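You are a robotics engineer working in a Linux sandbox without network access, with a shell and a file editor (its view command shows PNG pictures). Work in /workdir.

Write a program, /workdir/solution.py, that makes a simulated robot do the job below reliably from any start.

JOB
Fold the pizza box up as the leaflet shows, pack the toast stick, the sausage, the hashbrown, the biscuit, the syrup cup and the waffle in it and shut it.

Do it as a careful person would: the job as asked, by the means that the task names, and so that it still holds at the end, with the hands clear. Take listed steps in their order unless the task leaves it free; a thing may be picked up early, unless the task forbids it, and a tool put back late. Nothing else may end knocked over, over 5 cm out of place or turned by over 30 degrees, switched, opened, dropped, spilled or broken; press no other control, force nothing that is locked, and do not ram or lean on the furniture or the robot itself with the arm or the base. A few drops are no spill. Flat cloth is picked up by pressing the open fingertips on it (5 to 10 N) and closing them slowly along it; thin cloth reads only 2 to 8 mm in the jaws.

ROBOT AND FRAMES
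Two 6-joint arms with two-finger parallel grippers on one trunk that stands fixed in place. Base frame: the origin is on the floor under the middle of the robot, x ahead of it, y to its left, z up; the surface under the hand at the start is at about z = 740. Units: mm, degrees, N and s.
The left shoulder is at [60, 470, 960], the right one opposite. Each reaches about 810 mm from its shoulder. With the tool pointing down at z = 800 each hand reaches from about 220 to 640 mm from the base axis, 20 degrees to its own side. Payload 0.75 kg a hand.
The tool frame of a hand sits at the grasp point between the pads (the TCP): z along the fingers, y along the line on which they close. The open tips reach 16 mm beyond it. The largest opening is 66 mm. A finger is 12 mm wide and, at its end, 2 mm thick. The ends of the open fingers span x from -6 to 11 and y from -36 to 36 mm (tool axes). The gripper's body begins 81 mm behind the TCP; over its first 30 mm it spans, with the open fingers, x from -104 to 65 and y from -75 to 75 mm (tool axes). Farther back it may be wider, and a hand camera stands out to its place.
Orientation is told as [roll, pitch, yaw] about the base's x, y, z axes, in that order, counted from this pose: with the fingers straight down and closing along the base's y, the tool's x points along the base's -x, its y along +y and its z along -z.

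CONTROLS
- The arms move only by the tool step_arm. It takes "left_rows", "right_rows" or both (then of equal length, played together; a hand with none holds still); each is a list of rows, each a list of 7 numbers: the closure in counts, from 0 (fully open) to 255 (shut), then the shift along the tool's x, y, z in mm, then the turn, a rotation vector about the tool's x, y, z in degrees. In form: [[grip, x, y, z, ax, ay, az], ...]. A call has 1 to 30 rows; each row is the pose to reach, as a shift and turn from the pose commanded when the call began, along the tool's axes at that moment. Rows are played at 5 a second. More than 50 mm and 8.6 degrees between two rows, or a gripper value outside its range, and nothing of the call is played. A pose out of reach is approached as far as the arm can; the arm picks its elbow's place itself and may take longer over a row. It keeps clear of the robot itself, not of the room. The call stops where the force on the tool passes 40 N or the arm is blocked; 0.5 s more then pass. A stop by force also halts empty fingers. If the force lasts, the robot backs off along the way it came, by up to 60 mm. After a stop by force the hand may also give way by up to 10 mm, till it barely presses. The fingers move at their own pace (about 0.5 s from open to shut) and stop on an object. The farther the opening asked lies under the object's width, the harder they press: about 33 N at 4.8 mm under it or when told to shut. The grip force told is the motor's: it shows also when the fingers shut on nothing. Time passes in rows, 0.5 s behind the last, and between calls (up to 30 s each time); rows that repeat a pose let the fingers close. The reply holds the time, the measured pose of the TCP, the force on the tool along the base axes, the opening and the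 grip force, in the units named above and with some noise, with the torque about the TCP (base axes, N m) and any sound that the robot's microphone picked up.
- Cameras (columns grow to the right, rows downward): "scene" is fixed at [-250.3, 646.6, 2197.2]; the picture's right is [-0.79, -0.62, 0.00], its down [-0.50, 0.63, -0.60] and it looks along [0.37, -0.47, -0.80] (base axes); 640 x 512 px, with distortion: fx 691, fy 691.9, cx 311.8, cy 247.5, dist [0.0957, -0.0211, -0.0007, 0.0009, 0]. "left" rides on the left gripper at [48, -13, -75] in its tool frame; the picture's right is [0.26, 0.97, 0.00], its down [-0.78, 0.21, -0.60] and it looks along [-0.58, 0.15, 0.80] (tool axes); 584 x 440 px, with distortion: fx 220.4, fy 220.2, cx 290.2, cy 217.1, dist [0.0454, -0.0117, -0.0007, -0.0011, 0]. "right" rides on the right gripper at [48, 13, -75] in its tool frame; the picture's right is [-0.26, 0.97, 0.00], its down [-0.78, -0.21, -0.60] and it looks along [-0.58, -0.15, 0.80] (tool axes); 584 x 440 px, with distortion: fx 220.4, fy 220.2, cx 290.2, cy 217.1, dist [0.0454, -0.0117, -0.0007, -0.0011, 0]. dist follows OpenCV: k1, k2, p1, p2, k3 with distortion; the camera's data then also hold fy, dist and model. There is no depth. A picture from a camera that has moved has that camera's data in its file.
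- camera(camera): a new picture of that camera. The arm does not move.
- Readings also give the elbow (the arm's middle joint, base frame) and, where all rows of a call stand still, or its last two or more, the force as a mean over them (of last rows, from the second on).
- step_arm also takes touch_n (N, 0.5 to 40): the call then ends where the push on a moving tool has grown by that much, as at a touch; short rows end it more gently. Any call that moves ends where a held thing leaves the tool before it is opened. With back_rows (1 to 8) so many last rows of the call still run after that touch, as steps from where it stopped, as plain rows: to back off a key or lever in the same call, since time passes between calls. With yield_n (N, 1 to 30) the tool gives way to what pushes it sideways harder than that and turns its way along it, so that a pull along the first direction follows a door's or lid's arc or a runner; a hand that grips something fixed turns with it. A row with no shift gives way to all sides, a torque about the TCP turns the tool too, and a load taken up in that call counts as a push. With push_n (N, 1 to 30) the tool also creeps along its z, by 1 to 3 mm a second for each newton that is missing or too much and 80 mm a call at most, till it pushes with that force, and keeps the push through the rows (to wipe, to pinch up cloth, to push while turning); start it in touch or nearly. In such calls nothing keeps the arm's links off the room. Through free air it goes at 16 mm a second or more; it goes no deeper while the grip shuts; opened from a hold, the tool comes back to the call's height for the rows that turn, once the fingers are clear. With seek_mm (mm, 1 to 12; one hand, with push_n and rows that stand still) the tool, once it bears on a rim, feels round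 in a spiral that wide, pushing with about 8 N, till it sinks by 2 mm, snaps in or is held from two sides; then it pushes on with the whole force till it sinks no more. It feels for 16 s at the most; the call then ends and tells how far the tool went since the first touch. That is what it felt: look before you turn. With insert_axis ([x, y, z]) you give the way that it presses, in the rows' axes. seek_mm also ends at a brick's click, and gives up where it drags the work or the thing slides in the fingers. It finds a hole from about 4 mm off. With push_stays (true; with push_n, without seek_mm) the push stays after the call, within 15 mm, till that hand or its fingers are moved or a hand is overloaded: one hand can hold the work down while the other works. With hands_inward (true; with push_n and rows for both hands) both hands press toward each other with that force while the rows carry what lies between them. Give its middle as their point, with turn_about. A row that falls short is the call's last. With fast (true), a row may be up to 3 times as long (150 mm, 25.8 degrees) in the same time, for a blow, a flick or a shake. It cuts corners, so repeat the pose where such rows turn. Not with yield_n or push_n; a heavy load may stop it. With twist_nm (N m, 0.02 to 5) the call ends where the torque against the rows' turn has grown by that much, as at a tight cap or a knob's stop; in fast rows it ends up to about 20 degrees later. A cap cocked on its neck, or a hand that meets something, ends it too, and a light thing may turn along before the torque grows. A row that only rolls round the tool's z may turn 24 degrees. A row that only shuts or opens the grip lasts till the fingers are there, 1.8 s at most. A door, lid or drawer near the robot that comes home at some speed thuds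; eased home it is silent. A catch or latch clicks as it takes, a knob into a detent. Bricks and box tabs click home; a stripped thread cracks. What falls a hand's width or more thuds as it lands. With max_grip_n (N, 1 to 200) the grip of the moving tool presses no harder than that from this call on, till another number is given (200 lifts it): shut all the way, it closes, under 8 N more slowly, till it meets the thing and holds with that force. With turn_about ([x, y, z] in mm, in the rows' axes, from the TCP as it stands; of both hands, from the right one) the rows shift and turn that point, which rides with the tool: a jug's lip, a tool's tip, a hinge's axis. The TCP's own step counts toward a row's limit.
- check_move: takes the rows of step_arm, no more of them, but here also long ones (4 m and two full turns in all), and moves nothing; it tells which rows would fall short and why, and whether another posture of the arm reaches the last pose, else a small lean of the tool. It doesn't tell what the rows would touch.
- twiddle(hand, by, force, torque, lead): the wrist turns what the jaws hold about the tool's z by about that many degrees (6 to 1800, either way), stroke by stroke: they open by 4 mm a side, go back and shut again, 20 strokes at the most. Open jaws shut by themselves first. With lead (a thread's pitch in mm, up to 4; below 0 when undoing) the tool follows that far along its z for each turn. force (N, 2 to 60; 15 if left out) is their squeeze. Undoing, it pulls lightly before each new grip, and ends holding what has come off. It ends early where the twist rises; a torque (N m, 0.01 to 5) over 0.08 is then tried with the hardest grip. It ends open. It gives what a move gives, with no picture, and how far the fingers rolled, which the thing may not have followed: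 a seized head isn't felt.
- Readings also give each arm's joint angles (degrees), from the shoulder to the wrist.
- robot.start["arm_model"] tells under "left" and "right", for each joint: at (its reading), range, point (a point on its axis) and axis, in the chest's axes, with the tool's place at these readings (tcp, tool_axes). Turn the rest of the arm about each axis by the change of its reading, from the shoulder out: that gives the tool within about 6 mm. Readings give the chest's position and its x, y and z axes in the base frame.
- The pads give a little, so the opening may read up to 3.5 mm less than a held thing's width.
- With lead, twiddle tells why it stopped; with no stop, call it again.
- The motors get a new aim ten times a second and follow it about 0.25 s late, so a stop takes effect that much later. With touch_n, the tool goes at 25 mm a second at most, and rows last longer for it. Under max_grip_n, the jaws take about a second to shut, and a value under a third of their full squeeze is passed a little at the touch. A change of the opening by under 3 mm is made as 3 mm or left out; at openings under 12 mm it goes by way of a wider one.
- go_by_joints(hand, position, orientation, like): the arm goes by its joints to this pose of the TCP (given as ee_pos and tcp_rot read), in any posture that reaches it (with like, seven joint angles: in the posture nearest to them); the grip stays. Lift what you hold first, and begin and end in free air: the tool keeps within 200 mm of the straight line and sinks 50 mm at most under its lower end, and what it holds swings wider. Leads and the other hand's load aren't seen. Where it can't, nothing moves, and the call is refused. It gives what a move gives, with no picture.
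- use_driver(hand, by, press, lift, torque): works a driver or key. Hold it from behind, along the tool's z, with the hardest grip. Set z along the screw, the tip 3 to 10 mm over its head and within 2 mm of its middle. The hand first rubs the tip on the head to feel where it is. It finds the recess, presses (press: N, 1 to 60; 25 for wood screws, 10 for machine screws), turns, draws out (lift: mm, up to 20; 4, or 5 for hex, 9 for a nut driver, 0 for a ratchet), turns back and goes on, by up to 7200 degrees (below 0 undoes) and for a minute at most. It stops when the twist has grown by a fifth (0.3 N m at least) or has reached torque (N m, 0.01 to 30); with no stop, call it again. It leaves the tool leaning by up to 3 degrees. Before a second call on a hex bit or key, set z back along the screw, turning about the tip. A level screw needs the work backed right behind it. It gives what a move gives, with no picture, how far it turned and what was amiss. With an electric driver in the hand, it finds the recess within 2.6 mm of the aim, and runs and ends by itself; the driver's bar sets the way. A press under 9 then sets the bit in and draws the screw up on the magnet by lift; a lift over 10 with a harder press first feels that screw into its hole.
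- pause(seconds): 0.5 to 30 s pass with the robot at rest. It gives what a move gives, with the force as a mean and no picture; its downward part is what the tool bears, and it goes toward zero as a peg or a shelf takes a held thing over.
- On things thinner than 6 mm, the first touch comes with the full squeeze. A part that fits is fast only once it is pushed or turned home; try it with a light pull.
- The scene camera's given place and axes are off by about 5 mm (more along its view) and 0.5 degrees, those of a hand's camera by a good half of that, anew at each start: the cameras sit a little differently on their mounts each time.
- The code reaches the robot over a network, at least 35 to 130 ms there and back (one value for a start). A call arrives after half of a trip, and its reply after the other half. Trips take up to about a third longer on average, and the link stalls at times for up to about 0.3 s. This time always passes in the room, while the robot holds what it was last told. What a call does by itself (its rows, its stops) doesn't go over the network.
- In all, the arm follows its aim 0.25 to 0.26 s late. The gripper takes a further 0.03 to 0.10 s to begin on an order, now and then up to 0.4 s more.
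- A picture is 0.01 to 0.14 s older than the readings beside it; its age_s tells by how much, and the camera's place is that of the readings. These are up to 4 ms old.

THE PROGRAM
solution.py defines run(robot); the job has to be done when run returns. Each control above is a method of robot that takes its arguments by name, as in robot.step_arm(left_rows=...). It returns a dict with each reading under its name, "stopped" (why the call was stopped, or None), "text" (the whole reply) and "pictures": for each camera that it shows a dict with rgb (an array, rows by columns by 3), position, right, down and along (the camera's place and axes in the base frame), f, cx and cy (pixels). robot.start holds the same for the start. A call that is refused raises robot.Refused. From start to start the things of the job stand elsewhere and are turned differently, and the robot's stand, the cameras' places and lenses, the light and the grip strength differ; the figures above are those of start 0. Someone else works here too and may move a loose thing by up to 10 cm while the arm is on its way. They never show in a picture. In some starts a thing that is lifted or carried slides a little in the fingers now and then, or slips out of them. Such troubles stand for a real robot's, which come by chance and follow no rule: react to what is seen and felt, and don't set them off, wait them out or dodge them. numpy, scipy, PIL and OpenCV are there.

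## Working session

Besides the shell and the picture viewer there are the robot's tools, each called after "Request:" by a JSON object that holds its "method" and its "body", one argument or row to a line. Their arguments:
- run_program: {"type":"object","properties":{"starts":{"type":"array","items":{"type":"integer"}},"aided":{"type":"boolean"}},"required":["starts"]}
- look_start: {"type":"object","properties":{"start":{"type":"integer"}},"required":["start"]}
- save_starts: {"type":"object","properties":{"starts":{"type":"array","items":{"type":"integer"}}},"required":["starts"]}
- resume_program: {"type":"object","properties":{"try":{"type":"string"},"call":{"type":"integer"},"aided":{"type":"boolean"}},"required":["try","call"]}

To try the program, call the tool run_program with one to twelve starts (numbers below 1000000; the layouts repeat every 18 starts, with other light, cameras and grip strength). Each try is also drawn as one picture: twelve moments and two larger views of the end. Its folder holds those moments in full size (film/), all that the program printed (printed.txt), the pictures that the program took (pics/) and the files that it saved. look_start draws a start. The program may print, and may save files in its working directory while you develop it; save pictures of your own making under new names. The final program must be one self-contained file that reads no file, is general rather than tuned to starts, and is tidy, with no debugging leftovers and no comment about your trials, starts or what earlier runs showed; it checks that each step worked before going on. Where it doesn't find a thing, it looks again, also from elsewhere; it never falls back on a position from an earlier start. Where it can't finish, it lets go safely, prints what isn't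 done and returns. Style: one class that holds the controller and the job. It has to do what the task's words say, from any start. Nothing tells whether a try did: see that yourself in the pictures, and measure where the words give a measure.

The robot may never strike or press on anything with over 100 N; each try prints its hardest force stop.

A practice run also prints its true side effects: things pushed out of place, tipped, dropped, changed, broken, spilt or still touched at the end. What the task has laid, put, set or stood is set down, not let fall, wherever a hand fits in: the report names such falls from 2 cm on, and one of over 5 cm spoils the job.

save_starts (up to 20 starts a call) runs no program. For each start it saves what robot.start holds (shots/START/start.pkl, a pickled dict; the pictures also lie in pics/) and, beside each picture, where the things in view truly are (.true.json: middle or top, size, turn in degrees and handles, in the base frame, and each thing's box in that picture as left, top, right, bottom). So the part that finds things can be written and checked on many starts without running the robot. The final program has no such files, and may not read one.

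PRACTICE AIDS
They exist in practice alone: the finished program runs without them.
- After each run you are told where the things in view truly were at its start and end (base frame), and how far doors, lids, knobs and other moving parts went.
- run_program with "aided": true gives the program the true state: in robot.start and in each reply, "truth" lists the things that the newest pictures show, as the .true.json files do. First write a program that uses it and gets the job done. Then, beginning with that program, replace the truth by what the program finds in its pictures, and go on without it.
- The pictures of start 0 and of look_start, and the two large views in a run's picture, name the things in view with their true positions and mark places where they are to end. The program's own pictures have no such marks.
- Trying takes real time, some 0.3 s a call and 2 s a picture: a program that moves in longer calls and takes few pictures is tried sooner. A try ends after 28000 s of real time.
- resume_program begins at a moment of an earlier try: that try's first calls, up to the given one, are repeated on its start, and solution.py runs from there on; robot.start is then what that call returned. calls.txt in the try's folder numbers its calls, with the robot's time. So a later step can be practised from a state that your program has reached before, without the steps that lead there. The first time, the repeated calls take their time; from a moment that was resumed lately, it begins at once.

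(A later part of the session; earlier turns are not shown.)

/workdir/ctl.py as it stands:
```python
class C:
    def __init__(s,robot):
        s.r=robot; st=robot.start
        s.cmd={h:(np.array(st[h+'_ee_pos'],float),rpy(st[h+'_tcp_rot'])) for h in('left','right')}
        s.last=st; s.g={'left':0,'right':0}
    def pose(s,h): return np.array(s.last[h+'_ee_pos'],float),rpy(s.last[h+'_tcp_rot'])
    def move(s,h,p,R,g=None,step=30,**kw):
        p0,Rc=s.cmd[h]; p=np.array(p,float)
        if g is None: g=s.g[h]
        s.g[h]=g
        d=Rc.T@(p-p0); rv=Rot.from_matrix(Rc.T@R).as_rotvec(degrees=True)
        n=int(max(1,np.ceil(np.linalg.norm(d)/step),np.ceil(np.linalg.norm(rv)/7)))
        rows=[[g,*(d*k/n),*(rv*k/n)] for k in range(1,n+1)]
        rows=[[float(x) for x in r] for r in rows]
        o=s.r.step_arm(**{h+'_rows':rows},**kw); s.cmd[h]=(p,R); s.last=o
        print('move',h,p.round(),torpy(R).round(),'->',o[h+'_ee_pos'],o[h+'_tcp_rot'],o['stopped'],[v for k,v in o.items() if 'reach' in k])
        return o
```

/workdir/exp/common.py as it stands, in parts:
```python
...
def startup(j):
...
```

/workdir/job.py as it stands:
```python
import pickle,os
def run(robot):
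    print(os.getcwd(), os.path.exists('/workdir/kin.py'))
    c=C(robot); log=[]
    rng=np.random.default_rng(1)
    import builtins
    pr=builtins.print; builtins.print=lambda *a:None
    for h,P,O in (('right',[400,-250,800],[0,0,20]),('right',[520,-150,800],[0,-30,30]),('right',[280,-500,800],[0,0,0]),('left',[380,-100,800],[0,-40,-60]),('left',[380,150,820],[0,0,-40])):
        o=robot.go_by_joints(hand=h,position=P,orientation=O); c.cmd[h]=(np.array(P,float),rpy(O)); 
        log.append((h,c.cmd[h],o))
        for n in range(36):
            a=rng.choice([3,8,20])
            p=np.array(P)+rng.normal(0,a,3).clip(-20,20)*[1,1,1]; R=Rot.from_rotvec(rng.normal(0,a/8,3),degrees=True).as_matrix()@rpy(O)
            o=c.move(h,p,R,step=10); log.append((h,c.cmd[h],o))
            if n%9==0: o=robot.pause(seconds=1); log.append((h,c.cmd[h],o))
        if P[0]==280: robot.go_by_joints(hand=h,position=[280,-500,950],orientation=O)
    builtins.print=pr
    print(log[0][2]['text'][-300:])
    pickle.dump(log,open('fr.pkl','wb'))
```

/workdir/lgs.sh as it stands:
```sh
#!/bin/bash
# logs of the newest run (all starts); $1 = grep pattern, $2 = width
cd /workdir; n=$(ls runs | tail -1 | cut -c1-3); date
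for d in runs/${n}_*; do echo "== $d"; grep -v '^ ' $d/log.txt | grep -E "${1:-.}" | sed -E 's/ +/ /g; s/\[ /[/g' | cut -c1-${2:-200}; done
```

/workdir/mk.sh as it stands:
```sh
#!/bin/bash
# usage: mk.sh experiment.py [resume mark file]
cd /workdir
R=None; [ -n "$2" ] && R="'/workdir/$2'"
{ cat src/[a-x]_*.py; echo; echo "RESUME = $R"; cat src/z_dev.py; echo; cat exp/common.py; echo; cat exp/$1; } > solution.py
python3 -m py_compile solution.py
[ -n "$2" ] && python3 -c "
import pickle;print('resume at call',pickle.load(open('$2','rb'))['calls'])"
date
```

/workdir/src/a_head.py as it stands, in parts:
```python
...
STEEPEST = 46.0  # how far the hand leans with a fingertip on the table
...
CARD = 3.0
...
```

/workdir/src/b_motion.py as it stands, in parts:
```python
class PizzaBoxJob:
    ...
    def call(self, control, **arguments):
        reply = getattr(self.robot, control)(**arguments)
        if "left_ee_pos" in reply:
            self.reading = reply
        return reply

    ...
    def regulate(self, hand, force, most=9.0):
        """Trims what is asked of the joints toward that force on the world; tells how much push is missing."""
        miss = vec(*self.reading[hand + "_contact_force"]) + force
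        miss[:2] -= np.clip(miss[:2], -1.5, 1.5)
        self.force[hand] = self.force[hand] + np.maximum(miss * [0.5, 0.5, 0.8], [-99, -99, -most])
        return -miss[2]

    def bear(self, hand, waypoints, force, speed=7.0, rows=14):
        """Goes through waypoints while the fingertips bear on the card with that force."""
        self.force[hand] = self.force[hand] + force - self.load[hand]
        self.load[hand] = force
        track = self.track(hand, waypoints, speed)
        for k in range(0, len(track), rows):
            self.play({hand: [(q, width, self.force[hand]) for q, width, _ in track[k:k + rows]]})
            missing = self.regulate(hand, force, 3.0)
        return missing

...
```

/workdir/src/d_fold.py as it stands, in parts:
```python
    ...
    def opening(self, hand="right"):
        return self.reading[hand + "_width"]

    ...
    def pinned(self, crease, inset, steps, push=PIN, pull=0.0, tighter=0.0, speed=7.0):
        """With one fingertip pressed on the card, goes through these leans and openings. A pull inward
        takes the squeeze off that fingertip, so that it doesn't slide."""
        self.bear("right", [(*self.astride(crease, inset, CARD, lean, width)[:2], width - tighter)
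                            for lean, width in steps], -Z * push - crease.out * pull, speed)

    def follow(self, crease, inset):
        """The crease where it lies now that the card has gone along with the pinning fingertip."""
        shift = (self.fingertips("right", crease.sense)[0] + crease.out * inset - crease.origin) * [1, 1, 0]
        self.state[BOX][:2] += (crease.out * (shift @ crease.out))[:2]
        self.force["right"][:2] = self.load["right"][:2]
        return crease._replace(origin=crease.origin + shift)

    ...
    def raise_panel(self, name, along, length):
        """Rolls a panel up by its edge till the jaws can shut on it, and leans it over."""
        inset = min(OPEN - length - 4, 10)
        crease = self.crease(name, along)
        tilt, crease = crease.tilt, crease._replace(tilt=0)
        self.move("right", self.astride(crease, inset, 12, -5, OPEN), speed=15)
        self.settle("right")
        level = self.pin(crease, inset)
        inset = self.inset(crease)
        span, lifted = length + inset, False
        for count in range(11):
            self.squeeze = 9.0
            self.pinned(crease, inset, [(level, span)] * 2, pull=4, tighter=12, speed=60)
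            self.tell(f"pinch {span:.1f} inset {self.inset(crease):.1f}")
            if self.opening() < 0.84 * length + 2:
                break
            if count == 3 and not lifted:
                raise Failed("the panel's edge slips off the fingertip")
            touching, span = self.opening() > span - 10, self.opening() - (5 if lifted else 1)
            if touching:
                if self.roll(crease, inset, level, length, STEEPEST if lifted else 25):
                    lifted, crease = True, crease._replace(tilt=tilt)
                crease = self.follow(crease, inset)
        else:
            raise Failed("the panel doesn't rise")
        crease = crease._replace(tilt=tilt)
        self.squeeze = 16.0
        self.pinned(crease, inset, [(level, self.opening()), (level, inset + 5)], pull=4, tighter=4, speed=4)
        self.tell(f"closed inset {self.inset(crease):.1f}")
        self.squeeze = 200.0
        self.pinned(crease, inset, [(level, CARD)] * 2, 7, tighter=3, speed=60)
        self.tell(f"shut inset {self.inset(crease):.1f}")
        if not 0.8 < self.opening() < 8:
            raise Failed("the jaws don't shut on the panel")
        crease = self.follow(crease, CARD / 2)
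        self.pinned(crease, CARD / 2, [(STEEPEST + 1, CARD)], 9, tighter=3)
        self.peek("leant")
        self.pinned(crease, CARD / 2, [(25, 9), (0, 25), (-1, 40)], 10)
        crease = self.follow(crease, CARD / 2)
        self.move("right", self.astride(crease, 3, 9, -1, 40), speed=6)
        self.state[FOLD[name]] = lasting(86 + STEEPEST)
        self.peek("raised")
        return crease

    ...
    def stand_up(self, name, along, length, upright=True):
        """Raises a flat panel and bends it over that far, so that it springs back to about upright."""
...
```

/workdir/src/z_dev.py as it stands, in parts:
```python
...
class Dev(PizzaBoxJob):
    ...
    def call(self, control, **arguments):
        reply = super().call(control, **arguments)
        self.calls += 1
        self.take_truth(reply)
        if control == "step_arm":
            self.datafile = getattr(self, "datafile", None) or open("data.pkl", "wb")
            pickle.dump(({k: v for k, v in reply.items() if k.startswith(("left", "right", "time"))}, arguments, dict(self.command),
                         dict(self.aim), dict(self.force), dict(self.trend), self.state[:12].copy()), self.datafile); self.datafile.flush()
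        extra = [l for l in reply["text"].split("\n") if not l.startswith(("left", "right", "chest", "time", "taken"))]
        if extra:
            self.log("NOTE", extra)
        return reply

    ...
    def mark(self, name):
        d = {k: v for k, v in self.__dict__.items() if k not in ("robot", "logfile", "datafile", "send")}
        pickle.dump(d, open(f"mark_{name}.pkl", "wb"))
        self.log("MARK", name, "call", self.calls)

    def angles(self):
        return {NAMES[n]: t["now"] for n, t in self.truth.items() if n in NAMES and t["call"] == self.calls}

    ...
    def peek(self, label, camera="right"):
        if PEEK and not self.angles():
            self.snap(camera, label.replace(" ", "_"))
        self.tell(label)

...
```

```bash
cd /workdir; cat v/dump.py v/tq2.py; grep -l push_n src_old*/* ctl.py job.py runs/*/solution.py | head -30; ./lgs.sh . 200 | grep -v -e ' obs ' -e 'stops so far: ., the hardest at .. N.]$' | sed -n '/start12/,$p' | sed -n '20,200p'
```

```text
import sys,pickle,glob
exec(open('/workdir/src/a_head.py').read().split('class PizzaBoxJob')[0])
np.set_printoptions(suppress=True,precision=1,linewidth=220)
d=sorted(glob.glob('/workdir/runs/*'))[-1]
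if len(sys.argv)>4: d=glob.glob(f'/workdir/runs/{sys.argv[4]}*')[0]
def load(d):
    f=open(d+'/data.pkl','rb')
    while True:
        try: yield pickle.load(f)
        except EOFError: return
if __name__=='__main__':
  h=sys.argv[3] if len(sys.argv)>3 else 'right'
  for r,a,cmd,aim,force,trend,off in load(d):
    if not float(sys.argv[1])<=r['time_s']<=float(sys.argv[2]) or h+'_rows' not in a: continue
    tool=from_rpy(r[h+'_tcp_rot']); q=inverse(h,vec(*r[h+'_ee_pos'])+tool@TIP,tool,like=np.delete(vec(*r[h+'_joint angles']),2))+off[JOINTS[h]]
    p,R=forward(h,q); pa,Ra=forward(h,aim[h]); w=r[h+'_width']
    print(f"{r['time_s']:.1f} n{len(a[h+'_rows'])} -y",p-R[:,1]*w/2-Z*740,'+y',p+R[:,1]*w/2-Z*740,f"lean {np.degrees(np.arcsin(R[2,1])):.1f}/{np.degrees(np.arcsin(Ra[2,1])):.1f} w {w} gf {r[h+'_gripper_force']}",'F',vec(*r[h+'_contact_force']),'ff',force[h],'tr',np.round(trend[h]).astype(int),'q4 %.0f'%q[4])
import pickle,numpy as np,sys,glob
exec(open('/workdir/src/a_head.py').read().split('class PizzaBoxJob')[0])
np.set_printoptions(suppress=True,precision=3,linewidth=200)
D={}
for d in sorted(glob.glob('/workdir/runs/0[2-9]*/data.pkl')):
  f=open(d,'rb')
  while True:
    try: rec=pickle.load(f)
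    except EOFError: break
    if len(rec)!=7: continue
    rep,args,cmd,aim,force,trend,off=rec
    for h in HANDS:
      if h+'_rows' not in args or rep.get('stopped'): continue
      rows=np.array(args[h+'_rows']); tip,tool=cmd[h]
      if len(rows)<2 or np.abs(rows[-1]-rows[-2])[1:].max()>8: continue
      r=tool@turn(rows[-1,4:]); p=tip-tool@TIP+tool@rows[-1,1:4]
      qc=inverse(h,p+r@TIP,r,like=aim[h])
      t=from_rpy(rep[h+'_tcp_rot']); tcp=vec(*rep[h+'_ee_pos']); q=inverse(h,tcp+t@TIP,t,like=qc)
      if q is None or qc is None or np.abs(q-qc).max()>5: continue
      elbow,wrist,_,_,axes=links(h,q); piv=np.array([SHOULDER[h]]*2+[elbow]+[wrist]*3)
      tau=np.cross(axes,tcp-piv)@vec(*rep[h+'_contact_force'])/1000+axes@vec(*rep[h+'_ft_torque'])
      reach=np.hypot(*(wrist-SHOULDER[h])[:2])
      D.setdefault((h,d.split('_')[-1][:-9]),[]).append(np.r_[q-qc,tau,reach])
for k,v in D.items():
    v=np.array(v); print(k,len(v))
    if len(v)<12: continue
    for j in range(6):
        A=np.c_[v[:,6+j],np.ones(len(v)),v[:,12]/1000-.35]; w=np.ones(len(v))
        for _ in range(5):
            c=np.linalg.lstsq(A*w[:,None],v[:,j]*w,rcond=None)[0]; r=v[:,j]-A@c; w=1/np.sqrt(1+(r/.2)**2)
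        print('  j',j+1,'k %.2f'%(1/c[0]),'off %.2f reach %.2f'%(c[1],c[2]),'res %.2f'%np.median(abs(r)),'tau sd %.2f max %.2f'%(v[:,6+j].std(),abs(v[:,6+j]).max()))
runs/018_start5/solution.py
[47 90s] raised tip [-112.5 -20.2 9.7] err [1. 1. 1.1] w 40.3 gf 0.0 F [0.5 -0.1 -1.2] box (475, -310, 742, 5, 0) near=66
[52 96s] pin again 43.2 42.1 tip [-86.9 -22.8 2.6] err [-2.6 -1.6 -0.4] w 65.1 gf 0.0 F [-4.6 -2. 12.8] box (475, -310, 741, 5, 0) near=66
[54 101s] NOTE ['stopped in row 5 (right hand): the held thing left the tool; the commanded pose is now the measured one']
[55 102s] swept 159 tip [-65.9 -21.8 11. ] err [-3.8 1.1 2.1] w 20.5 gf 6.5 F [-4.5 -0.4 23. ] box (480, -311, 741, 4, 0) NFE=-8 near=141 NBE=-9
[57 106s] back tip [-89.1 -23.2 8.4] err [-1.7 -0.8 0.4] w 66.0 gf 0.0 F [-1.6 -0.3 -1.5] box (480, -311, 741, 4, 0) NFE=-1 near=78 NBE=-1
[62 113s] pin again 56.7 55.4 tip [-73.7 -22.2 2.5] err [-2.8 0.3 -0.5] w 65.1 gf 0.0 F [-2.9 -0.5 15.3] box (480, -311, 741, 4, 0) NFE=-1 near=78 NBE=-1
[64 118s] NOTE ['stops so far: 1, the hardest at 48 N', 'stopped in row 9 (right hand): the force on the tool passed its limit at 48 N (the readings are from after the stop); the commanded pose is now
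[65 118s] RETRY stand_up ('near', -20, 53.2) the arm stopped short: stopped in row 9 (right hand): the force on the tool passed its limit at 48 N (the readings are from after the stop); the commanded 
[68 121s] look again 28 [493.6 -308.7 2.9] [519. -309. 1.] [-0. 0. 0. 0. 0. 0.] {'near': (82, 80)}
[68 121s] crease near 1 0
[70 124s] look hover 22 [493.8 -309.7 2.9] [520. -309. 1.] [-0. 0.1 0.2 0.1 -0. 0. ] {'near': (82, 92)}
[77 134s] table -0.28 card -0.04 tip [-123.3 -21.4 0. ] err [-2.6 -1.4 -3. ] w 65.7 gf 0.1 F [0.5 -0. 6.1] box (540, -305, 741, 1, 0) near=82
[78 135s] pinch 59.3 inset -1.1 tip [-121.3 -22. -0.1] err [-1.2 -2. -3.2] w 47.4 gf 0.2 F [1. 0.3 1.6] box (540, -305, 741, 1, 0) near=80
[79 137s] pinch 46.4 inset -3.9 tip [-117.3 -22.2 -0.1] err [-3.7 -2.2 -3.2] w 33.8 gf 0.0 F [-3.5 -0.6 11.2] box (540, -305, 741, 1, 0) near=80
[80 139s] closed inset -3.5 tip [-102.8 -22.2 -0.6] err [-6.8 -2.2 -3.6] w 5.6 gf 0.0 F [-8.8 -0.8 21.1] box (540, -305, 741, 1, 0) near=80
[81 140s] shut inset -4.1 tip [-100.6 -22.1 -0.3] err [-8.7 -2.1 -3.3] w 0.0 gf 18.6 F [-6.3 -2. 5.6] box (540, -305, 741, 1, 0) near=80
[81 140s] RETRY stand_up ('near', -20, 53.2) the jaws don't shut on the panel
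[84 143s] look again 64 [535.1 -304.1 0.7] [543. -305. 1.] [-0.1 -0. 0.1 0. -0. -0. ] {'near': (82, 80)}
[84 143s] crease near 1 0
[86 146s] look hover 65 [535.1 -304.5 0.7] [543. -305. 1.] [-0.1 0. 0.2 0. 0. 0. ] {'near': (82, 80)}
[91 153s] table -0.07 card 2.52 tip [-120.3 -20. 2.5] err [0.4 0. -0.5] w 64.8 gf 0.1 F [-2.2 -1.4 13.4] box (543, -305, 741, 1, 0) near=80
[92 154s] pinch 61.8 inset 6.0 tip [-115.7 -20.8 1.5] err [3.1 -0.8 -0.3] w 50.5 gf 0.6 F [0.9 0.5 4.5] box (541, -305, 741, 2, 0) near=80
[93 156s] pinch 49.5 inset 4.6 tip [-110.5 -21.1 1.6] err [2.2 -1.1 -0.4] w 37.2 gf 0.0 F [-3.5 0.6 10.8] box (540, -305, 741, 2, 0) near=80
[94 158s] closed inset 4.7 tip [-96. -20.7 1.9] err [-1.3 -0.7 -0.8] w 8.4 gf 0.1 F [-8.3 -0.2 22. ] box (540, -305, 741, 2, 0) near=81
[95 159s] shut inset 5.3 tip [-92.3 -19.9 2.4] err [-2.9 0.1 -0.5] w 2.2 gf 22.7 F [-5.3 -1.3 8.6] box (544, -304, 741, 2, 0) near=89
[96 162s] leant tip [-93.6 -18.8 3.7] err [2.4 1.1 -2.1] w 2.2 gf 22.7 F [-1.3 0.7 3. ] box (546, -304, 742, 1, 0) near=130
[98 166s] raised tip [-111.6 -21.3 8.2] err [1.9 -0.7 -0.4] w 40.0 gf 0.0 F [1.6 -0.3 -0.3] box (545, -305, 741, 2, 0) near=80
[104 174s] pin again 43.2 43.9 tip [-85.2 -21.6 2.6] err [-0.9 -1. -0.4] w 65.1 gf 0.1 F [-3. -1.3 12.9] box (545, -305, 741, 2, 0) near=80
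[106 178s] swept 160 tip [-63.8 -20.8 12.3] err [-2.7 0.9 3.6] w 22.3 gf 9.3 F [-5.9 -1.6 26.7] box (549, -306, 741, 1, 0) NFE=-11 near=142 NBE=-11
[108 182s] back tip [-87.3 -22.7 6. ] err [-1. -1. -2.] w 66.0 gf 0.0 F [0.6 0.3 -0.9] box (547, -306, 741, 1, 0) near=81
[112 187s] pin again 57.2 57.6 tip [-71.1 -22.3 2.6] err [-0.8 -0.6 -0.4] w 64.5 gf 0.1 F [-4.2 -0.7 17.4] box (547, -306, 741, 1, 0) near=81
[112 187s] RETRY stand_up ('near', -20, 53.2) the right hand can't reach [487. -327. 758.]
[115 190s] look again 131 [543.4 -304.4 0.3] [551. -305. 1.] [-0. 0. -0. -0. 0. -0.] {'near': (82, 81)}
[115 190s] crease near 1 -10
[117 193s] look hover 84 [543.6 -304.6 0.3] [551. -305. 1.] [-0.2 0.1 0.1 0.1 0. 0. ] {'near': (82, 81)}
[121 199s] table -0.36 card 2.69 tip [-121.4 -20.8 2.4] err [-0.7 -0.8 -0.6] w 65.4 gf 0.1 F [-3.7 -0.7 15. ] box (551, -305, 741, 1, 0) near=81
[122 200s] pinch 61.0 inset 6.0 tip [-115.5 -20.9 1.2] err [3.7 -0.9 -0.5] w 50.2 gf 1.2 F [1.6 2.1 6.7] box (549, -305, 741, 1, 0) near=81
[123 202s] pinch 49.2 inset 3.9 tip [-111.8 -21. 1.5] err [1.5 -1. -0.5] w 38.4 gf 0.1 F [-3.9 -1.1 10.9] box (548, -305, 741, 1, 0) near=81
[124 204s] closed inset 3.6 tip [-97. -21. 3.] err [-1.9 -1. -0.6] w 8.1 gf 0.0 F [-8.5 -2. 20.5] box (547, -305, 741, 1, 0) near=82
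[125 205s] shut inset 3.6 tip [-94. -20. 3.6] err [-3.7 0. -0.2] w 2.2 gf 23.1 F [-4.9 -1.9 7.5] box (551, -305, 741, 1, 0) near=89
[126 208s] leant tip [-94.4 -19.4 4.3] err [1.6 0.6 -2.1] w 2.2 gf 22.9 F [1.7 0.3 3.5] box (552, -305, 741, 0, 0) near=130
[128 212s] raised tip [-113.1 -19.9 9.3] err [0.4 0.5 -0.2] w 40.6 gf 0.0 F [0.2 0.4 -1.1] box (551, -305, 741, 1, 0) near=80
[130 215s] pin again 43.2 42.6 tip [-86.3 -20.9 3.5] err [-2. -0.5 -0.4] w 64.8 gf 0.0 F [-4.1 -2.1 16.9] box (551, -305, 741, 1, 0) near=80
[132 219s] NOTE ['stops so far: 1, the hardest at 48 N', 'stopped in row 4 (right hand): the held thing left the tool; the commanded pose is now the measured one']
[134 221s] swept 160 tip [-62.6 -19.4 12.5] err [-1. 1.4 3.2] w 21.1 gf 6.8 F [-3.2 -0.3 22.9] box (559, -306, 741, -1, 0) NFE=-6 near=140 NBE=-6
[136 225s] back tip [-87.2 -19.1 6.8] err [-0.3 1.1 -2.1] w 65.7 gf 0.1 F [0.9 0.1 0.5] box (559, -306, 741, 0, 0) near=82
[142 233s] pin again 57.2 57.1 tip [-71.8 -19.9 3.6] err [-1.4 0.3 -0.3] w 64.8 gf 0.1 F [-4.3 -1.1 15.4] box (559, -306, 741, 0, 0) near=82
[142 233s] RETRY stand_up ('near', -20, 53.2) the right hand can't reach [493. -325. 759.]
[144 236s] Traceback (most recent call last):
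<run_path>.Failed: the right hand can't reach [493. -325. 759.]
[144 236s] MARK end call 144
== runs/039_start9
[4 4s] blank 0.7919941 277 [433.8 -314.1 -23.6] [427. -320. -23.]
[15 24s] {'left': array([0., 0., 0.]), 'right': array([-2.4, -1.1, 3.5])}
[15 24s] MARK cal call 15
[15 24s] MARK dragged call 15
[15 24s] crease near 1 0
[17 27s] look hover 105 [427.4 -318.1 -23.6] [427. -320. -23.] [-0.4 0.2 0.1 0. 0. 0. ] {}
[24 36s] table 0.49 card 2.69 tip [-120.5 -21.1 3.2] err [0.2 -1.1 0.2] w 65.7 gf 0.0 F [-1. -1.3 15.7] box (427, -320, 741, -23, 0) 
[25 37s] pinch 62.0 inset 8.7 tip [-118.2 -20.8 2. ] err [0.5 -0.8 0.3] w 60.9 gf 8.0 F [-3.2 -1. 15.3] box (427, -320, 741, -23, 0) 
[26 40s] rolled 25 59.2 inset 8.9 tip [-114.3 -20.1 16.2] err [0.2 -0.1 -0.3] w 58.8 gf 7.3 F [-5. -0.1 14.5] box (427, -320, 741, -23, 0) near=32
[28 43s] pinch 59.9 inset 8.4 tip [-117.9 -20. 1.9] err [-0.3 0.4 0.2] w 59.7 gf 7.8 F [-4.5 -0.8 14.9] box (428, -320, 741, -23, 0) near=10
[29 46s] rolled 46.0 54.8 inset 7.4 tip [-106.2 -19.7 22.5] err [0.5 0.6 -1.9] w 48.6 gf 4.8 F [-3.3 0.2 10.7] box (435, -323, 741, -23, 0) near=57
[31 50s] pinch 54.7 inset 8.7 tip [-110. -20.2 2.3] err [5. 0. 0.4] w 44.4 gf 3.5 F [0.2 1.1 11.8] box (436, -324, 741, -23, 0) near=28
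[32 52s] closed inset 18.4 tip [-99.4 -18.2 2.5] err [-4.8 1.9 -0.3] w 42.6 gf 14.3 F [-9. -1.9 18.5] box (446, -326, 741, -23, 0) near=29
[33 53s] shut inset 18.3 tip [-96.4 -16.5 5.5] err [-7.3 3.6 2.6] w 36.6 gf 26.7 F [-8.2 -5.7 20.8] box (450, -327, 741, -23, 0) near=33
[33 53s] RETRY stand_up ('near', -20, 53.2) the jaws don't shut on the panel
[36 56s] look again 63 [458.1 -328.6 -23.4] [451. -328. -23.] [-0. 0. 0. 0. -0. 0.] {'near': (0, 29)}
[36 56s] crease near 1 0
[38 59s] look hover 68 [457.3 -328. -23.4] [451. -328. -23.] [0.8 -0.4 -0.2 -0. -0. -0. ] {'near': (0, 29)}
[41 63s] table 0.41 card 2.81 tip [-121.5 -22.1 3.1] err [-0.8 -2.1 0.1] w 65.4 gf 0.2 F [-1.6 -3. 15.1] box (451, -328, 741, -23, 0) near=29
[42 64s] pinch 60.9 inset 7.6 tip [-117.4 -21.9 1.9] err [1.9 -1.9 0.2] w 57.0 gf 7.2 F [-3.7 -2. 16.3] box (451, -328, 741, -23, 0) near=28
[43 67s] rolled 25 55.0 inset 6.4 tip [-110.7 -21.9 14. ] err [3. -1.9 -1.6] w 45.3 gf 1.4 F [-3.2 -0.6 5.1] box (460, -332, 741, -23, 0) near=55
[45 70s] pinch 56.0 inset 6.9 tip [-114.3 -21.5 2.2] err [2.5 -0.2 0.4] w 49.5 gf 0.1 F [-0.8 -1.4 11.6] box (463, -332, 741, -23, 0) near=30
[46 73s] rolled 25 46.7 inset 7.0 tip [-109.1 -20.7 12.6] err [0.8 0.6 -1.2] w 43.2 gf 7.5 F [-4.4 -0.2 18.2] box (463, -332, 741, -23, 0) near=60
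[48 76s] pinch 48.5 inset 7.4 tip [-111.8 -20.9 2.1] err [1.2 -0.2 0.2] w 45.6 gf 7.5 F [-3.1 -1.8 15.5] box (464, -332, 741, -23, 0) near=30
[49 79s] closed inset 10.7 tip [-90.8 -19.4 2.9] err [4.4 1.3 0.2] w 9.9 gf 6.5 F [1.1 2.8 10.3] box (469, -333, 741, -22, 0) near=73
[50 80s] shut inset 8.9 tip [-89.1 -19.9 3.1] err [1.2 0.8 0.2] w 3.0 gf 10.5 F [-1.1 0.4 8.8] box (467, -333, 741, -23, 0) near=81
[51 83s] leant tip [-95.6 -18.8 4.7] err [0.4 1.1 -1.1] w 3.3 gf 27.5 F [-1.6 -1.1 10.6] box (467, -333, 741, -23, 0) near=128
[53 87s] raised tip [-112.3 -17.5 8.1] err [1.2 1.1 -0.6] w 39.6 gf 0.0 F [0.9 2.1 -1.4] box (469, -335, 741, -23, 0) near=66
[56 91s] pin again 43.2 43.4 tip [-85.7 -19.3 3.1] err [-1.4 -0.7 0.1] w 65.1 gf 0.0 F [-2.6 -3.1 16.8] box (469, -335, 741, -23, 0) near=66
[58 95s] swept 160 tip [-67.3 -18.3 13.6] err [-6.2 1.1 4.9] w 21.3 gf 9.4 F [-6. -4.8 26.2] box (470, -335, 741, -23, 0) near=141 NFE=-7 NBE=-7
[60 99s] back tip [-86.9 -19. 6.8] err [-0.6 -0.8 -1.2] w 66.0 gf 0.0 F [-0.2 -0.3 -0.7] box (470, -336, 742, -23, 0) near=74
[62 102s] pin again 57.2 57.1 tip [-71.9 -20. 3.2] err [-1.6 -1.8 0.2] w 65.1 gf 0.2 F [-2.3 -3.3 16.9] box (470, -336, 741, -23, 0) near=74
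[64 106s] NOTE ['stops so far: 1, the hardest at 54 N', 'stopped in row 7 (right hand): the force on the tool passed its limit at 54 N (the readings are from after the stop); the commanded pose is now
[65 107s] RETRY stand_up ('near', -20, 53.2) the arm stopped short: stopped in row 7 (right hand): the force on the tool passed its limit at 54 N (the readings are from after the stop); the commanded 
[68 110s] look again 15 [489.8 -305.4 -20.6] [498. -346. -21.] [-0. 0. -0. -0. 0. -0.] {'near': (82, 92), 'NFE': (0, -1), 'NBE': (0, -1)}
[68 110s] crease near 1 0
[70 113s] look hover 0 [489.9 -305.2 -20.6] [496. -350. -19.] [-0. -0. -0. -0. 0. -0.] {'near': (82, 80), 'NFE': (0, -1), 'NBE': (0, -1)}
[71 114s] NOTE ['stops so far: 2, the hardest at 54 N', 'stopped in row 3 (right hand): the force on the tool passed its limit at 43 N (the readings are from after the stop); the commanded pose is now
[72 115s] RETRY stand_up ('near', -20, 53.2) the arm stopped short: stopped in row 3 (right hand): the force on the tool passed its limit at 43 N (the readings are from after the stop); the commanded 
[75 118s] look again 20 [471.4 -337.6 -19.9] [496. -350. -19.] [0. 0. 0. 0. -0. 0.] {'near': (82, 78), 'NFE': (0, -1), 'NBE': (0, -1)}
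[75 118s] crease near 1 0
[77 120s] look hover 29 [493. -342.6 -19.7] [496. -350. -19.] [-0. 0.1 0.1 0. -0.1 0. ] {'near': (82, 78), 'NFE': (0, -1), 'NBE': (0, -1)}
[83 129s] table 0.47 card -0.12 tip [-121.3 -21.2 0.4] err [-0.6 -1.2 -2.6] w 65.7 gf 0.0 F [-0.2 -1. 12. ] box (502, -354, 741, -18, 0) near=115 NFE=-1 NBE=-1
[84 130s] pinch 61.3 inset 4.4 tip [-117.8 -22.7 0.7] err [1.3 -2.7 -2.5] w 51.3 gf 0.0 F [-1.5 0.9 3.6] box (502, -355, 741, -18, 0) near=110 NFE=-1 NBE=-1
[85 133s] rolled 25 48.5 inset 3.1 tip [-111.5 -22.1 10.2] err [-1.1 -2.1 -4. ] w 39.9 gf 0.0 F [-5.6 -0.3 4.1] box (502, -355, 741, -18, 0) near=136 NFE=-2 NBE=-2
[87 136s] pinch 50.3 inset 5.5 tip [-110.2 -23.8 0.4] err [3.4 -1.3 -2.7] w 38.4 gf 0.3 F [-0.5 1.8 4.7] box (507, -357, 742, -17, 0) near=100 NFE=-1 NBE=-1
[88 138s] closed inset 4.1 tip [-96.1 -23.6 0.5] err [-1.2 -1.1 -2.6] w 7.5 gf 0.0 F [-8.2 -0.4 13.6] box (507, -358, 741, -17, 0) near=99 NFE=-1 NBE=-1
[89 139s] shut inset 2.6 tip [-93.9 -24.3 0.7] err [-4. -1.8 -2.3] w 0.0 gf 20.6 F [-2.5 -0.2 5.8] box (508, -358, 741, -17, 0) near=96 NFE=-1 NBE=-1
[89 139s] RETRY stand_up ('near', -20, 53.2) the jaws don't shut on the panel
[91 142s] Traceback (most recent call last):
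<run_path>.Failed: the jaws don't shut on the panel
[91 142s] MARK end call 91
```

```bash
cd /workdir; python3 - <<'E'
s=open('src/d_fold.py').read()
s=s.replace('''            if self.opening() < 0.84 * length + 2:
                break
''','''            if lifted >= 3 or self.opening() < 0.7 * length + 2:
                break
''').replace("span, lifted = length + inset, False","span, lifted = length + inset, 0").replace("lifted, crease = True, crease._replace(tilt=tilt)","lifted, crease = lifted + 1, crease._replace(tilt=tilt)")
s=s.replace("pull=4,","pull=2.5,")
s=s.replace('''        self.peek("leant")
''','''        self.peek("leant")
        self.hook(crease)
''')
open('src/d_fold.py','w').write(s)
s=open('src/b_motion.py').read()
s=s.replace("missing = self.regulate(hand, force, 3.0)","missing = self.regulate(hand, force, 5.0)")
open('src/b_motion.py','w').write(s)
s=open('src/z_dev.py').read()
s=s.replace('''not l.startswith(("left", "right", "chest", "time", "taken"))''','''not l.startswith(("left", "right", "chest", "time", "taken", "stops so far"))''')
s=s.replace('''    def angles(self):''','''    def hook(self, *a):
        pass

    def angles(self):''')
s=s.replace('if k not in ("robot", "logfile", "datafile", "send")','if k not in ("robot", "logfile", "datafile", "send", "hook")')
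open('src/z_dev.py','w').write(s)
E
cat > exp/e11.py <<'E'
def experiment(j):
    startup(j)
    def hook(crease):
        for hold in ((0, 30, 30, 0, 0) if j.layout == 0 else (0, 0, 0, 0, 0, 10, 30)):
            if hold: j.call("pause", seconds=hold)
            j.peek(f"held {hold}")
            j.pinned(crease, CARD / 2, [(25, 9), (0, 25), (-1, 40)], 12)
            j.peek("free")
            crease = j.follow(crease, CARD / 2)
            j.pinned(crease, CARD / 2, [(0, 20), (0, CARD)], 10)
            j.pinned(crease, CARD / 2, [(STEEPEST + 1, CARD)], 9, tighter=3)
    j.hook = hook
    j.stand_up("near", 65, 53.2, False)
E
./mk.sh e11.py
```

```text
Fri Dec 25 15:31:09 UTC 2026
```

Request:
{"method": "run_program", "body": {
  "starts": [0,9],
  "aided": true
}}

```text
start 0: the program ran to its end; ended at 162 s after 55 calls; force stops 0; side effects: none; picture: runs/040_start0/film.png
truly, at the start (base frame, mm): pizza box middle [385.0, -298.0, 741.0], turned 172.0 degrees; toast stick middle [312.0, 92.0, 762.0], turned -100.0 degrees; pizza box inside top [384.0, -300.0, 743.0], turned 172.0 degrees; sausage middle [373.0, 90.0, 762.0], turned -105.0 degrees; hashbrown middle [458.0, 108.0, 760.0], turned -14.0 degrees; biscuit middle [440.0, 20.0, 764.0], turned -102.0 degrees; syrup cup middle [552.0, 89.0, 763.0], turned -102.0 degrees; waffle middle [526.0, 3.0, 760.0], turned -99.0 degrees; serving board middle [425.0, 69.0, 746.0], turned -102.0 degrees; pizza box front wall middle [403.0, -171.0, 741.0], turned to -0.0 degrees (shut 90.0, open 0.0); pizza box wall top middle [408.0, -142.0, 741.0], turned to -0.0 degrees (shut 90.0, open 0.0); pizza box inner wall middle [412.0, -113.0, 741.0], turned to 0.0 degrees (shut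 90.0, open 0.0); pizza box right front ear middle [282.0, -154.0, 741.0], turned to -0.0 degrees (shut 90.0, open 0.0); pizza box right side middle [263.0, -280.0, 741.0], turned to 0.0 degrees (shut 90.0, open 0.0); pizza box left front ear middle [525.0, -190.0, 741.0], turned to -0.0 degrees (shut 90.0, open 0.0); pizza box left side middle [506.0, -316.0, 741.0], turned to 0.0 degrees (shut 90.0, open 0.0)
truly, at the end (base frame, mm): pizza box middle [388.0, -297.0, 742.0], turned 173.0 degrees; toast stick middle [312.0, 92.0, 762.0], turned -100.0 degrees; pizza box inside top [388.0, -298.0, 743.0], turned 173.0 degrees; sausage middle [373.0, 90.0, 762.0], turned -105.0 degrees; hashbrown middle [458.0, 108.0, 760.0], turned -14.0 degrees; biscuit middle [440.0, 20.0, 764.0], turned -102.0 degrees; syrup cup middle [552.0, 89.0, 763.0], turned -102.0 degrees; waffle middle [526.0, 3.0, 760.0], turned -99.0 degrees; pizza box right front ear middle [302.0, -157.0, 767.0], turned to -0.8 degrees (shut 90.0, open 0.0); pizza box right side middle [286.0, -284.0, 768.0], turned to 77.3 degrees (shut 90.0, open 0.0); pizza box front wall middle [404.0, -170.0, 742.0], turned to 0.1 degrees (shut 90.0, open 0.0); pizza box wall top middle [408.0, -140.0, 742.0], turned to -0.1 degrees (shut 90.0, open 0.0); pizza box inner wall middle [411.0, -111.0, 742.0], turned to -0.1 degrees (shut 90.0, open 0.0); pizza box right back ear middle [270.0, -410.0, 767.0], turned to -0.3 degrees (shut 90.0, open 0.0); pizza box back wall middle [372.0, -424.0, 741.0], turned to -0.0 degrees (shut 90.0, open 0.0); pizza box left front ear middle [526.0, -186.0, 742.0], turned to 0.3 degrees (shut 90.0, open 0.0)
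truly, parts that move: pizza box front wall turns from 90 (shut) to 0 (open) degrees: -0 at the start, -0 to 0.8 on the way, 0.1 at the end; pizza box wall top turns from 90 (shut) to 0 (open) degrees: -0 at the start, -0.1 to -0 on the way, -0.1 at the end; pizza box inner wall turns from 90 (shut) to 0 (open) degrees: 0 at the start, -0.1 to 0 on the way, -0.1 at the end; pizza box right front ear turns from 90 (shut) to 0 (open) degrees: -0 at the start, -0.8 to 0.1 on the way, -0.8 at the end; pizza box right side turns from 90 (shut) to 0 (open) degrees: 0 at the start, 0 to 130.4 on the way, 77.3 at the end; pizza box left front ear turns from 90 (shut) to 0 (open) degrees: -0 at the start, -0 to 0.3 on the way, 0.3 at the end; pizza box left side turns from 90 (shut) to 0 (open) degrees: 0 at the start, 0 to 0 on the way, 0 at the end; pizza box lid flap turns from 90 (shut) to 0 (open) degrees: 0 at the start, 0 to 0 on the way, 0 at the end

start 9: the program ran to its end; ended at 58 s after 35 calls; force stops 1, the hardest at 40 N; side effects: go box right side is still touched; picture: runs/040_start9/film.png
truly, at the start (base frame, mm): pizza box middle [427.0, -320.0, 741.0], turned 157.0 degrees; toast stick middle [315.0, 9.0, 762.0], turned -4.0 degrees; pizza box inside top [427.0, -322.0, 743.0], turned 157.0 degrees; sausage middle [311.0, 70.0, 762.0], turned -9.0 degrees; hashbrown middle [285.0, 153.0, 760.0], turned 82.0 degrees; biscuit middle [374.0, 144.0, 764.0], turned -6.0 degrees; syrup cup middle [295.0, 248.0, 763.0], turned -6.0 degrees; waffle middle [384.0, 230.0, 760.0], turned -3.0 degrees; pizza box front wall middle [478.0, -202.0, 741.0], turned to -0.0 degrees (shut 90.0, open 0.0); pizza box wall top middle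 [490.0, -175.0, 741.0], turned to -0.0 degrees (shut 90.0, open 0.0); pizza box right side middle [314.0, -271.0, 741.0], turned to 0.0 degrees (shut 90.0, open 0.0); pizza box right front ear middle [365.0, -154.0, 741.0], turned to -0.0 degrees (shut 90.0, open 0.0); pizza box inner wall middle [502.0, -148.0, 741.0], turned to 0.0 degrees (shut 90.0, open 0.0); pizza box left side middle [540.0, -369.0, 741.0], turned to 0.0 degrees (shut 90.0, open 0.0); pizza box left front ear middle [591.0, -252.0, 741.0], turned to -0.0 degrees (shut 90.0, open 0.0); pizza box back wall middle [376.0, -438.0, 741.0], turned to -0.0 degrees (shut 90.0, open 0.0)
truly, at the end (base frame, mm): pizza box middle [432.0, -316.0, 742.0], turned 156.0 degrees; toast stick middle [315.0, 9.0, 762.0], turned -4.0 degrees; pizza box inside top [431.0, -318.0, 743.0], turned 156.0 degrees; sausage middle [311.0, 70.0, 762.0], turned -9.0 degrees; hashbrown middle [285.0, 153.0, 760.0], turned 82.0 degrees; biscuit middle [374.0, 144.0, 764.0], turned -6.0 degrees; syrup cup middle [295.0, 248.0, 763.0], turned -6.0 degrees; waffle middle [384.0, 230.0, 760.0], turned -3.0 degrees; pizza box right front ear middle [393.0, -159.0, 768.0], turned to 0.1 degrees (shut 90.0, open 0.0); pizza box right side middle [341.0, -275.0, 768.0], turned to 83.9 degrees (shut 90.0, open 0.0); pizza box front wall middle [484.0, -199.0, 742.0], turned to 0.8 degrees (shut 90.0, open 0.0); pizza box wall top middle [496.0, -172.0, 742.0], turned to -0.1 degrees (shut 90.0, open 0.0); pizza box inner wall middle [508.0, -145.0, 743.0], turned to -0.0 degrees (shut 90.0, open 0.0); pizza box right back ear middle [289.0, -392.0, 768.0], turned to 0.0 degrees (shut 90.0, open 0.0); pizza box back wall middle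 [379.0, -433.0, 742.0], turned to -0.1 degrees (shut 90.0, open 0.0); pizza box left front ear middle [596.0, -250.0, 742.0], turned to 0.4 degrees (shut 90.0, open 0.0)
truly, parts that move: pizza box front wall turns from 90 (shut) to 0 (open) degrees: -0 at the start, -0 to 0.8 on the way, 0.8 at the end; pizza box wall top turns from 90 (shut) to 0 (open) degrees: -0 at the start, -0.1 to -0 on the way, -0.1 at the end; pizza box right side turns from 90 (shut) to 0 (open) degrees: 0 at the start, 0 to 83.9 on the way, 83.9 at the end; pizza box right front ear turns from 90 (shut) to 0 (open) degrees: -0 at the start, -0 to 0.1 on the way, 0.1 at the end; pizza box inner wall turns from 90 (shut) to 0 (open) degrees: 0 at the start, 0 to 0 on the way, -0 at the end; pizza box left side turns from 90 (shut) to 0 (open) degrees: 0 at the start, 0 to 0 on the way, 0 at the end; pizza box left front ear turns from 90 (shut) to 0 (open) degrees: -0 at the start, -0 to 0.5 on the way, 0.4 at the end; pizza box back wall turns from 90 (shut) to 0 (open) degrees: -0 at the start, -0.2 to -0 on the way, -0.1 at the end
on the tool passed its limit at 40 N (the readings are from after the stop); the commanded pose is now the measured one
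```

```bash
cd /workdir; ./lgs.sh . 170 | grep -v ' obs '
```

```text
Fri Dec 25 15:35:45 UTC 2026
== runs/040_start0
[4 5s] blank 0.90506697 339 [381.7 -292.4 -8.8] [385. -298. -8.]
[15 24s] {'left': array([0., 0., 0.]), 'right': array([0.7, -1.2, -0.3])}
[15 24s] MARK cal call 15
[15 24s] crease near 1 0
[17 28s] look hover 92 [386.7 -299. -8.8] [385. -298. -8.] [0.1 0.3 0.2 -0. -0.1 0.1] {}
[21 33s] table 0.82 card 2.70 tip [-119.8 64.3 3.4] err [0.9 -0.7 0.4] w 65.8 gf 0.2 F [-1.4 -1.2 14. ] box (385, -298, 741, -8, 0) 
[22 35s] pinch 62.8 inset 7.7 tip [-117.4 64.3 2.4] err [0.9 -0.7 0.7] w 57.1 gf 5.9 F [-0.8 -0.5 12.1] box (386, -299, 741, -9, 0) 
[23 37s] rolled 25 54.2 inset 8.0 tip [-113.8 65.1 16. ] err [-2.3 0.1 0.5] w 55.8 gf 5.3 F [-4.8 -1.6 15.7] box (386, -299, 741, -9, 0) near=30
[25 41s] pinch 56.1 inset 9.6 tip [-114.8 64.6 2.5] err [0.1 0. 0.6] w 55.8 gf 8.0 F [-2.9 -2.2 18.3] box (387, -299, 742, -9, 0) near=10
[26 43s] rolled 46.0 49.0 inset 7.9 tip [-105.7 66. 22.8] err [-1.8 1.4 0.5] w 49.0 gf 5.9 F [-3.9 0.1 14.3] box (390, -300, 741, -9, 0) near=57
[28 47s] pinch 50.8 inset 8.7 tip [-110. 65.1 2.4] err [2.3 0. 0.4] w 44.4 gf 6.2 F [-1.5 -0.1 13.6] box (389, -300, 742, -9, 0) near=26
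[29 49s] rolled 46.0 35.9 inset 9.9 tip [-101.2 65.9 20.4] err [-1.8 0.9 2.8] w 42.0 gf 7.7 F [-3.8 -1.2 21.7] box (389, -300, 741, -9, 0) near=77
[31 53s] pinch 39.4 inset 8.7 tip [-104.4 65.3 2.9] err [2.1 0.1 0.7] w 33.3 gf 4.9 F [-1.7 -0.4 9.5] box (389, -300, 741, -9, 0) near=45
[32 55s] closed inset 7.8 tip [-94.2 65. 3.3] err [-0. -0.3 0.6] w 11.1 gf 3.0 F [-2.7 -1.7 20.2] box (388, -299, 741, -9, 0) near=72
[33 56s] shut inset 6.7 tip [-91.4 65. 3.7] err [-3. -0.3 0.7] w 3.1 gf 9.3 F [-3.2 -2.6 8.3] box (387, -299, 741, -9, 0) near=81
[34 59s] leant tip [-94.7 66.5 5.4] err [1.3 1.5 -0.4] w 2.2 gf 33.0 F [-3.4 -1.5 7.8] box (388, -299, 742, -9, 0) near=128
[34 59s] held 0 tip [-94.7 66.5 5.4] err [1.3 1.5 -0.4] w 2.2 gf 33.0 F [-3.4 -1.5 7.8] box (388, -299, 742, -9, 0) near=128
[35 62s] free tip [-110.8 64.9 3.2] err [4.2 -0.1 0.5] w 40.6 gf 1.4 F [2.7 0.8 8.9] box (390, -300, 742, -9, 0) near=66
[38 96s] held 30 tip [-98.4 66.9 5.3] err [-2.4 2. -0.5] w 2.2 gf 32.5 F [-1.9 -0.9 3.6] box (389, -298, 742, -8, 0) near=130
[39 99s] free tip [-114.8 65.7 3.2] err [0.2 0.8 0.6] w 40.1 gf 0.7 F [1.4 0.6 13. ] box (391, -299, 742, -8, 0) near=77
[42 134s] held 30 tip [-98.6 68.9 5.3] err [-2.5 3.2 -0.5] w 2.0 gf 32.6 F [-1.2 1.2 6.2] box (389, -295, 741, -8, 0) near=130
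[43 137s] free tip [-116.1 67.2 3.3] err [-1.1 1.5 0.7] w 40.1 gf 0.9 F [1.7 1.1 11.4] box (391, -296, 742, -8, 0) near=77
[45 141s] held 0 tip [-99.6 70.2 5.1] err [-3.6 3. -0.7] w 2.0 gf 33.2 F [-1.9 0.9 6.1] box (388, -294, 742, -7, 0) front=1 NFE=-1 near=130
[46 144s] free tip [-114.9 68.8 3.4] err [0.1 1.5 0.7] w 40.0 gf 0.7 F [2.1 3.3 11.6] box (391, -295, 742, -8, 0) NFE=-1 near=77
[48 148s] held 0 tip [-98.9 72. 6.1] err [-2.9 3. 0.3] w 2.0 gf 32.7 F [-2.1 0.6 4.6] box (389, -292, 742, -7, 0) front=1 NFE=-1 near=129
[49 151s] free tip [-114.3 70.5 3.4] err [0.7 1.6 0.8] w 39.8 gf 0.6 F [1.6 1.2 10.7] box (391, -294, 742, -8, 0) NFE=-1 near=77
[53 159s] raised tip [-116.9 66.4 8.4] err [1. 0.4 -0.2] w 39.6 gf 0.1 F [0.8 1.4 -0.1] box (388, -297, 742, -7, 0) NFE=-1 near=77
[55 162s] look stood 60 [389.1 -298.5 -7.6] [388. -297. -7.] [0. 0. -0.1 -0. 0. 0. ] {'near': (66, 77)}
[55 162s] MARK end call 55
== runs/040_start9
[4 4s] blank 0.79172355 278 [433.8 -313.1 -23.6] [427. -320. -23.]
[15 23s] {'left': array([0., 0., 0.]), 'right': array([-2.6, -1.1, 3.5])}
[15 23s] MARK cal call 15
[15 23s] crease near 1 0
[17 27s] look hover 88 [427.5 -318. -23.6] [427. -320. -23.] [-0.2 0.4 0.2 -0. -0. 0.1] {}
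[21 33s] table 0.32 card 2.75 tip [-120.7 65.1 2.9] err [0. 0.1 -0.1] w 65.7 gf 0.1 F [-1.6 -2.9 16.8] box (427, -320, 741, -23, 0) 
[22 34s] pinch 61.9 inset 7.7 tip [-118.8 65.2 2. ] err [-0. 0.2 0.2] w 60.0 gf 7.0 F [-2.3 -2.4 14.9] box (427, -320, 742, -23, 0) 
[23 37s] rolled 25 58.1 inset 7.7 tip [-115.1 65.9 16.2] err [-0.9 0.9 -0.1] w 57.9 gf 7.7 F [-4.1 -1.8 14.7] box (427, -320, 741, -23, 0) near=31
[25 40s] pinch 59.0 inset 8.6 tip [-117.2 66. 2. ] err [0. 0.3 0.2] w 58.8 gf 7.6 F [-3.7 -2.9 10.8] box (428, -320, 741, -23, 0) near=10
[26 42s] rolled 46.0 53.7 inset 6.1 tip [-107.5 67. 22.9] err [-1. 1.3 -1.1] w 48.9 gf 2.9 F [-5.1 -0.7 11.8] box (432, -323, 741, -24, 0) near=56
[28 46s] pinch 53.8 inset 8.5 tip [-109.9 66.4 2.3] err [4.8 -0.2 0.4] w 43.8 gf 2.0 F [-1.1 -1.2 14.6] box (432, -323, 742, -24, 0) near=28
[29 48s] pinch 38.8 inset 8.6 tip [-109.6 66.5 2.4] err [-2.4 -0.2 0.2] w 43.5 gf 7.8 F [-5.4 -3.9 19.1] box (432, -323, 742, -24, 0) near=29
[30 50s] rolled 46.0 35.9 inset 9.4 tip [-101.3 67.3 19.3] err [-1. 0.7 1.8] w 40.8 gf 7.2 F [-3. -0.8 19.1] box (432, -323, 741, -24, 0) near=79
[32 54s] pinch 38.5 inset 8.8 tip [-109.6 67.1 2.3] err [-2.5 0.1 0.1] w 43.8 gf 7.4 F [-4.9 -3.1 17.1] box (432, -323, 742, -24, 0) near=29
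[33 56s] closed inset 11.5 tip [-105.9 68.9 2.9] err [-11.2 1.9 0.2] w 41.7 gf 15.2 F [-8.8 -5.4 16.5] box (436, -323, 742, -24, 0) near=30
[34 57s] NOTE ['stopped in row 4 (right hand): the force on the tool passed its limit at 40 N (the readings are from after the stop); the commanded pose is now the measur
[35 58s] Traceback (most recent call last):
<run_path>.Failed: the arm stopped short: stopped in row 4 (right hand): the force on the tool passed its limit at 40 N (the readings are from after the stop); the comman
[35 58s] MARK end call 35
```

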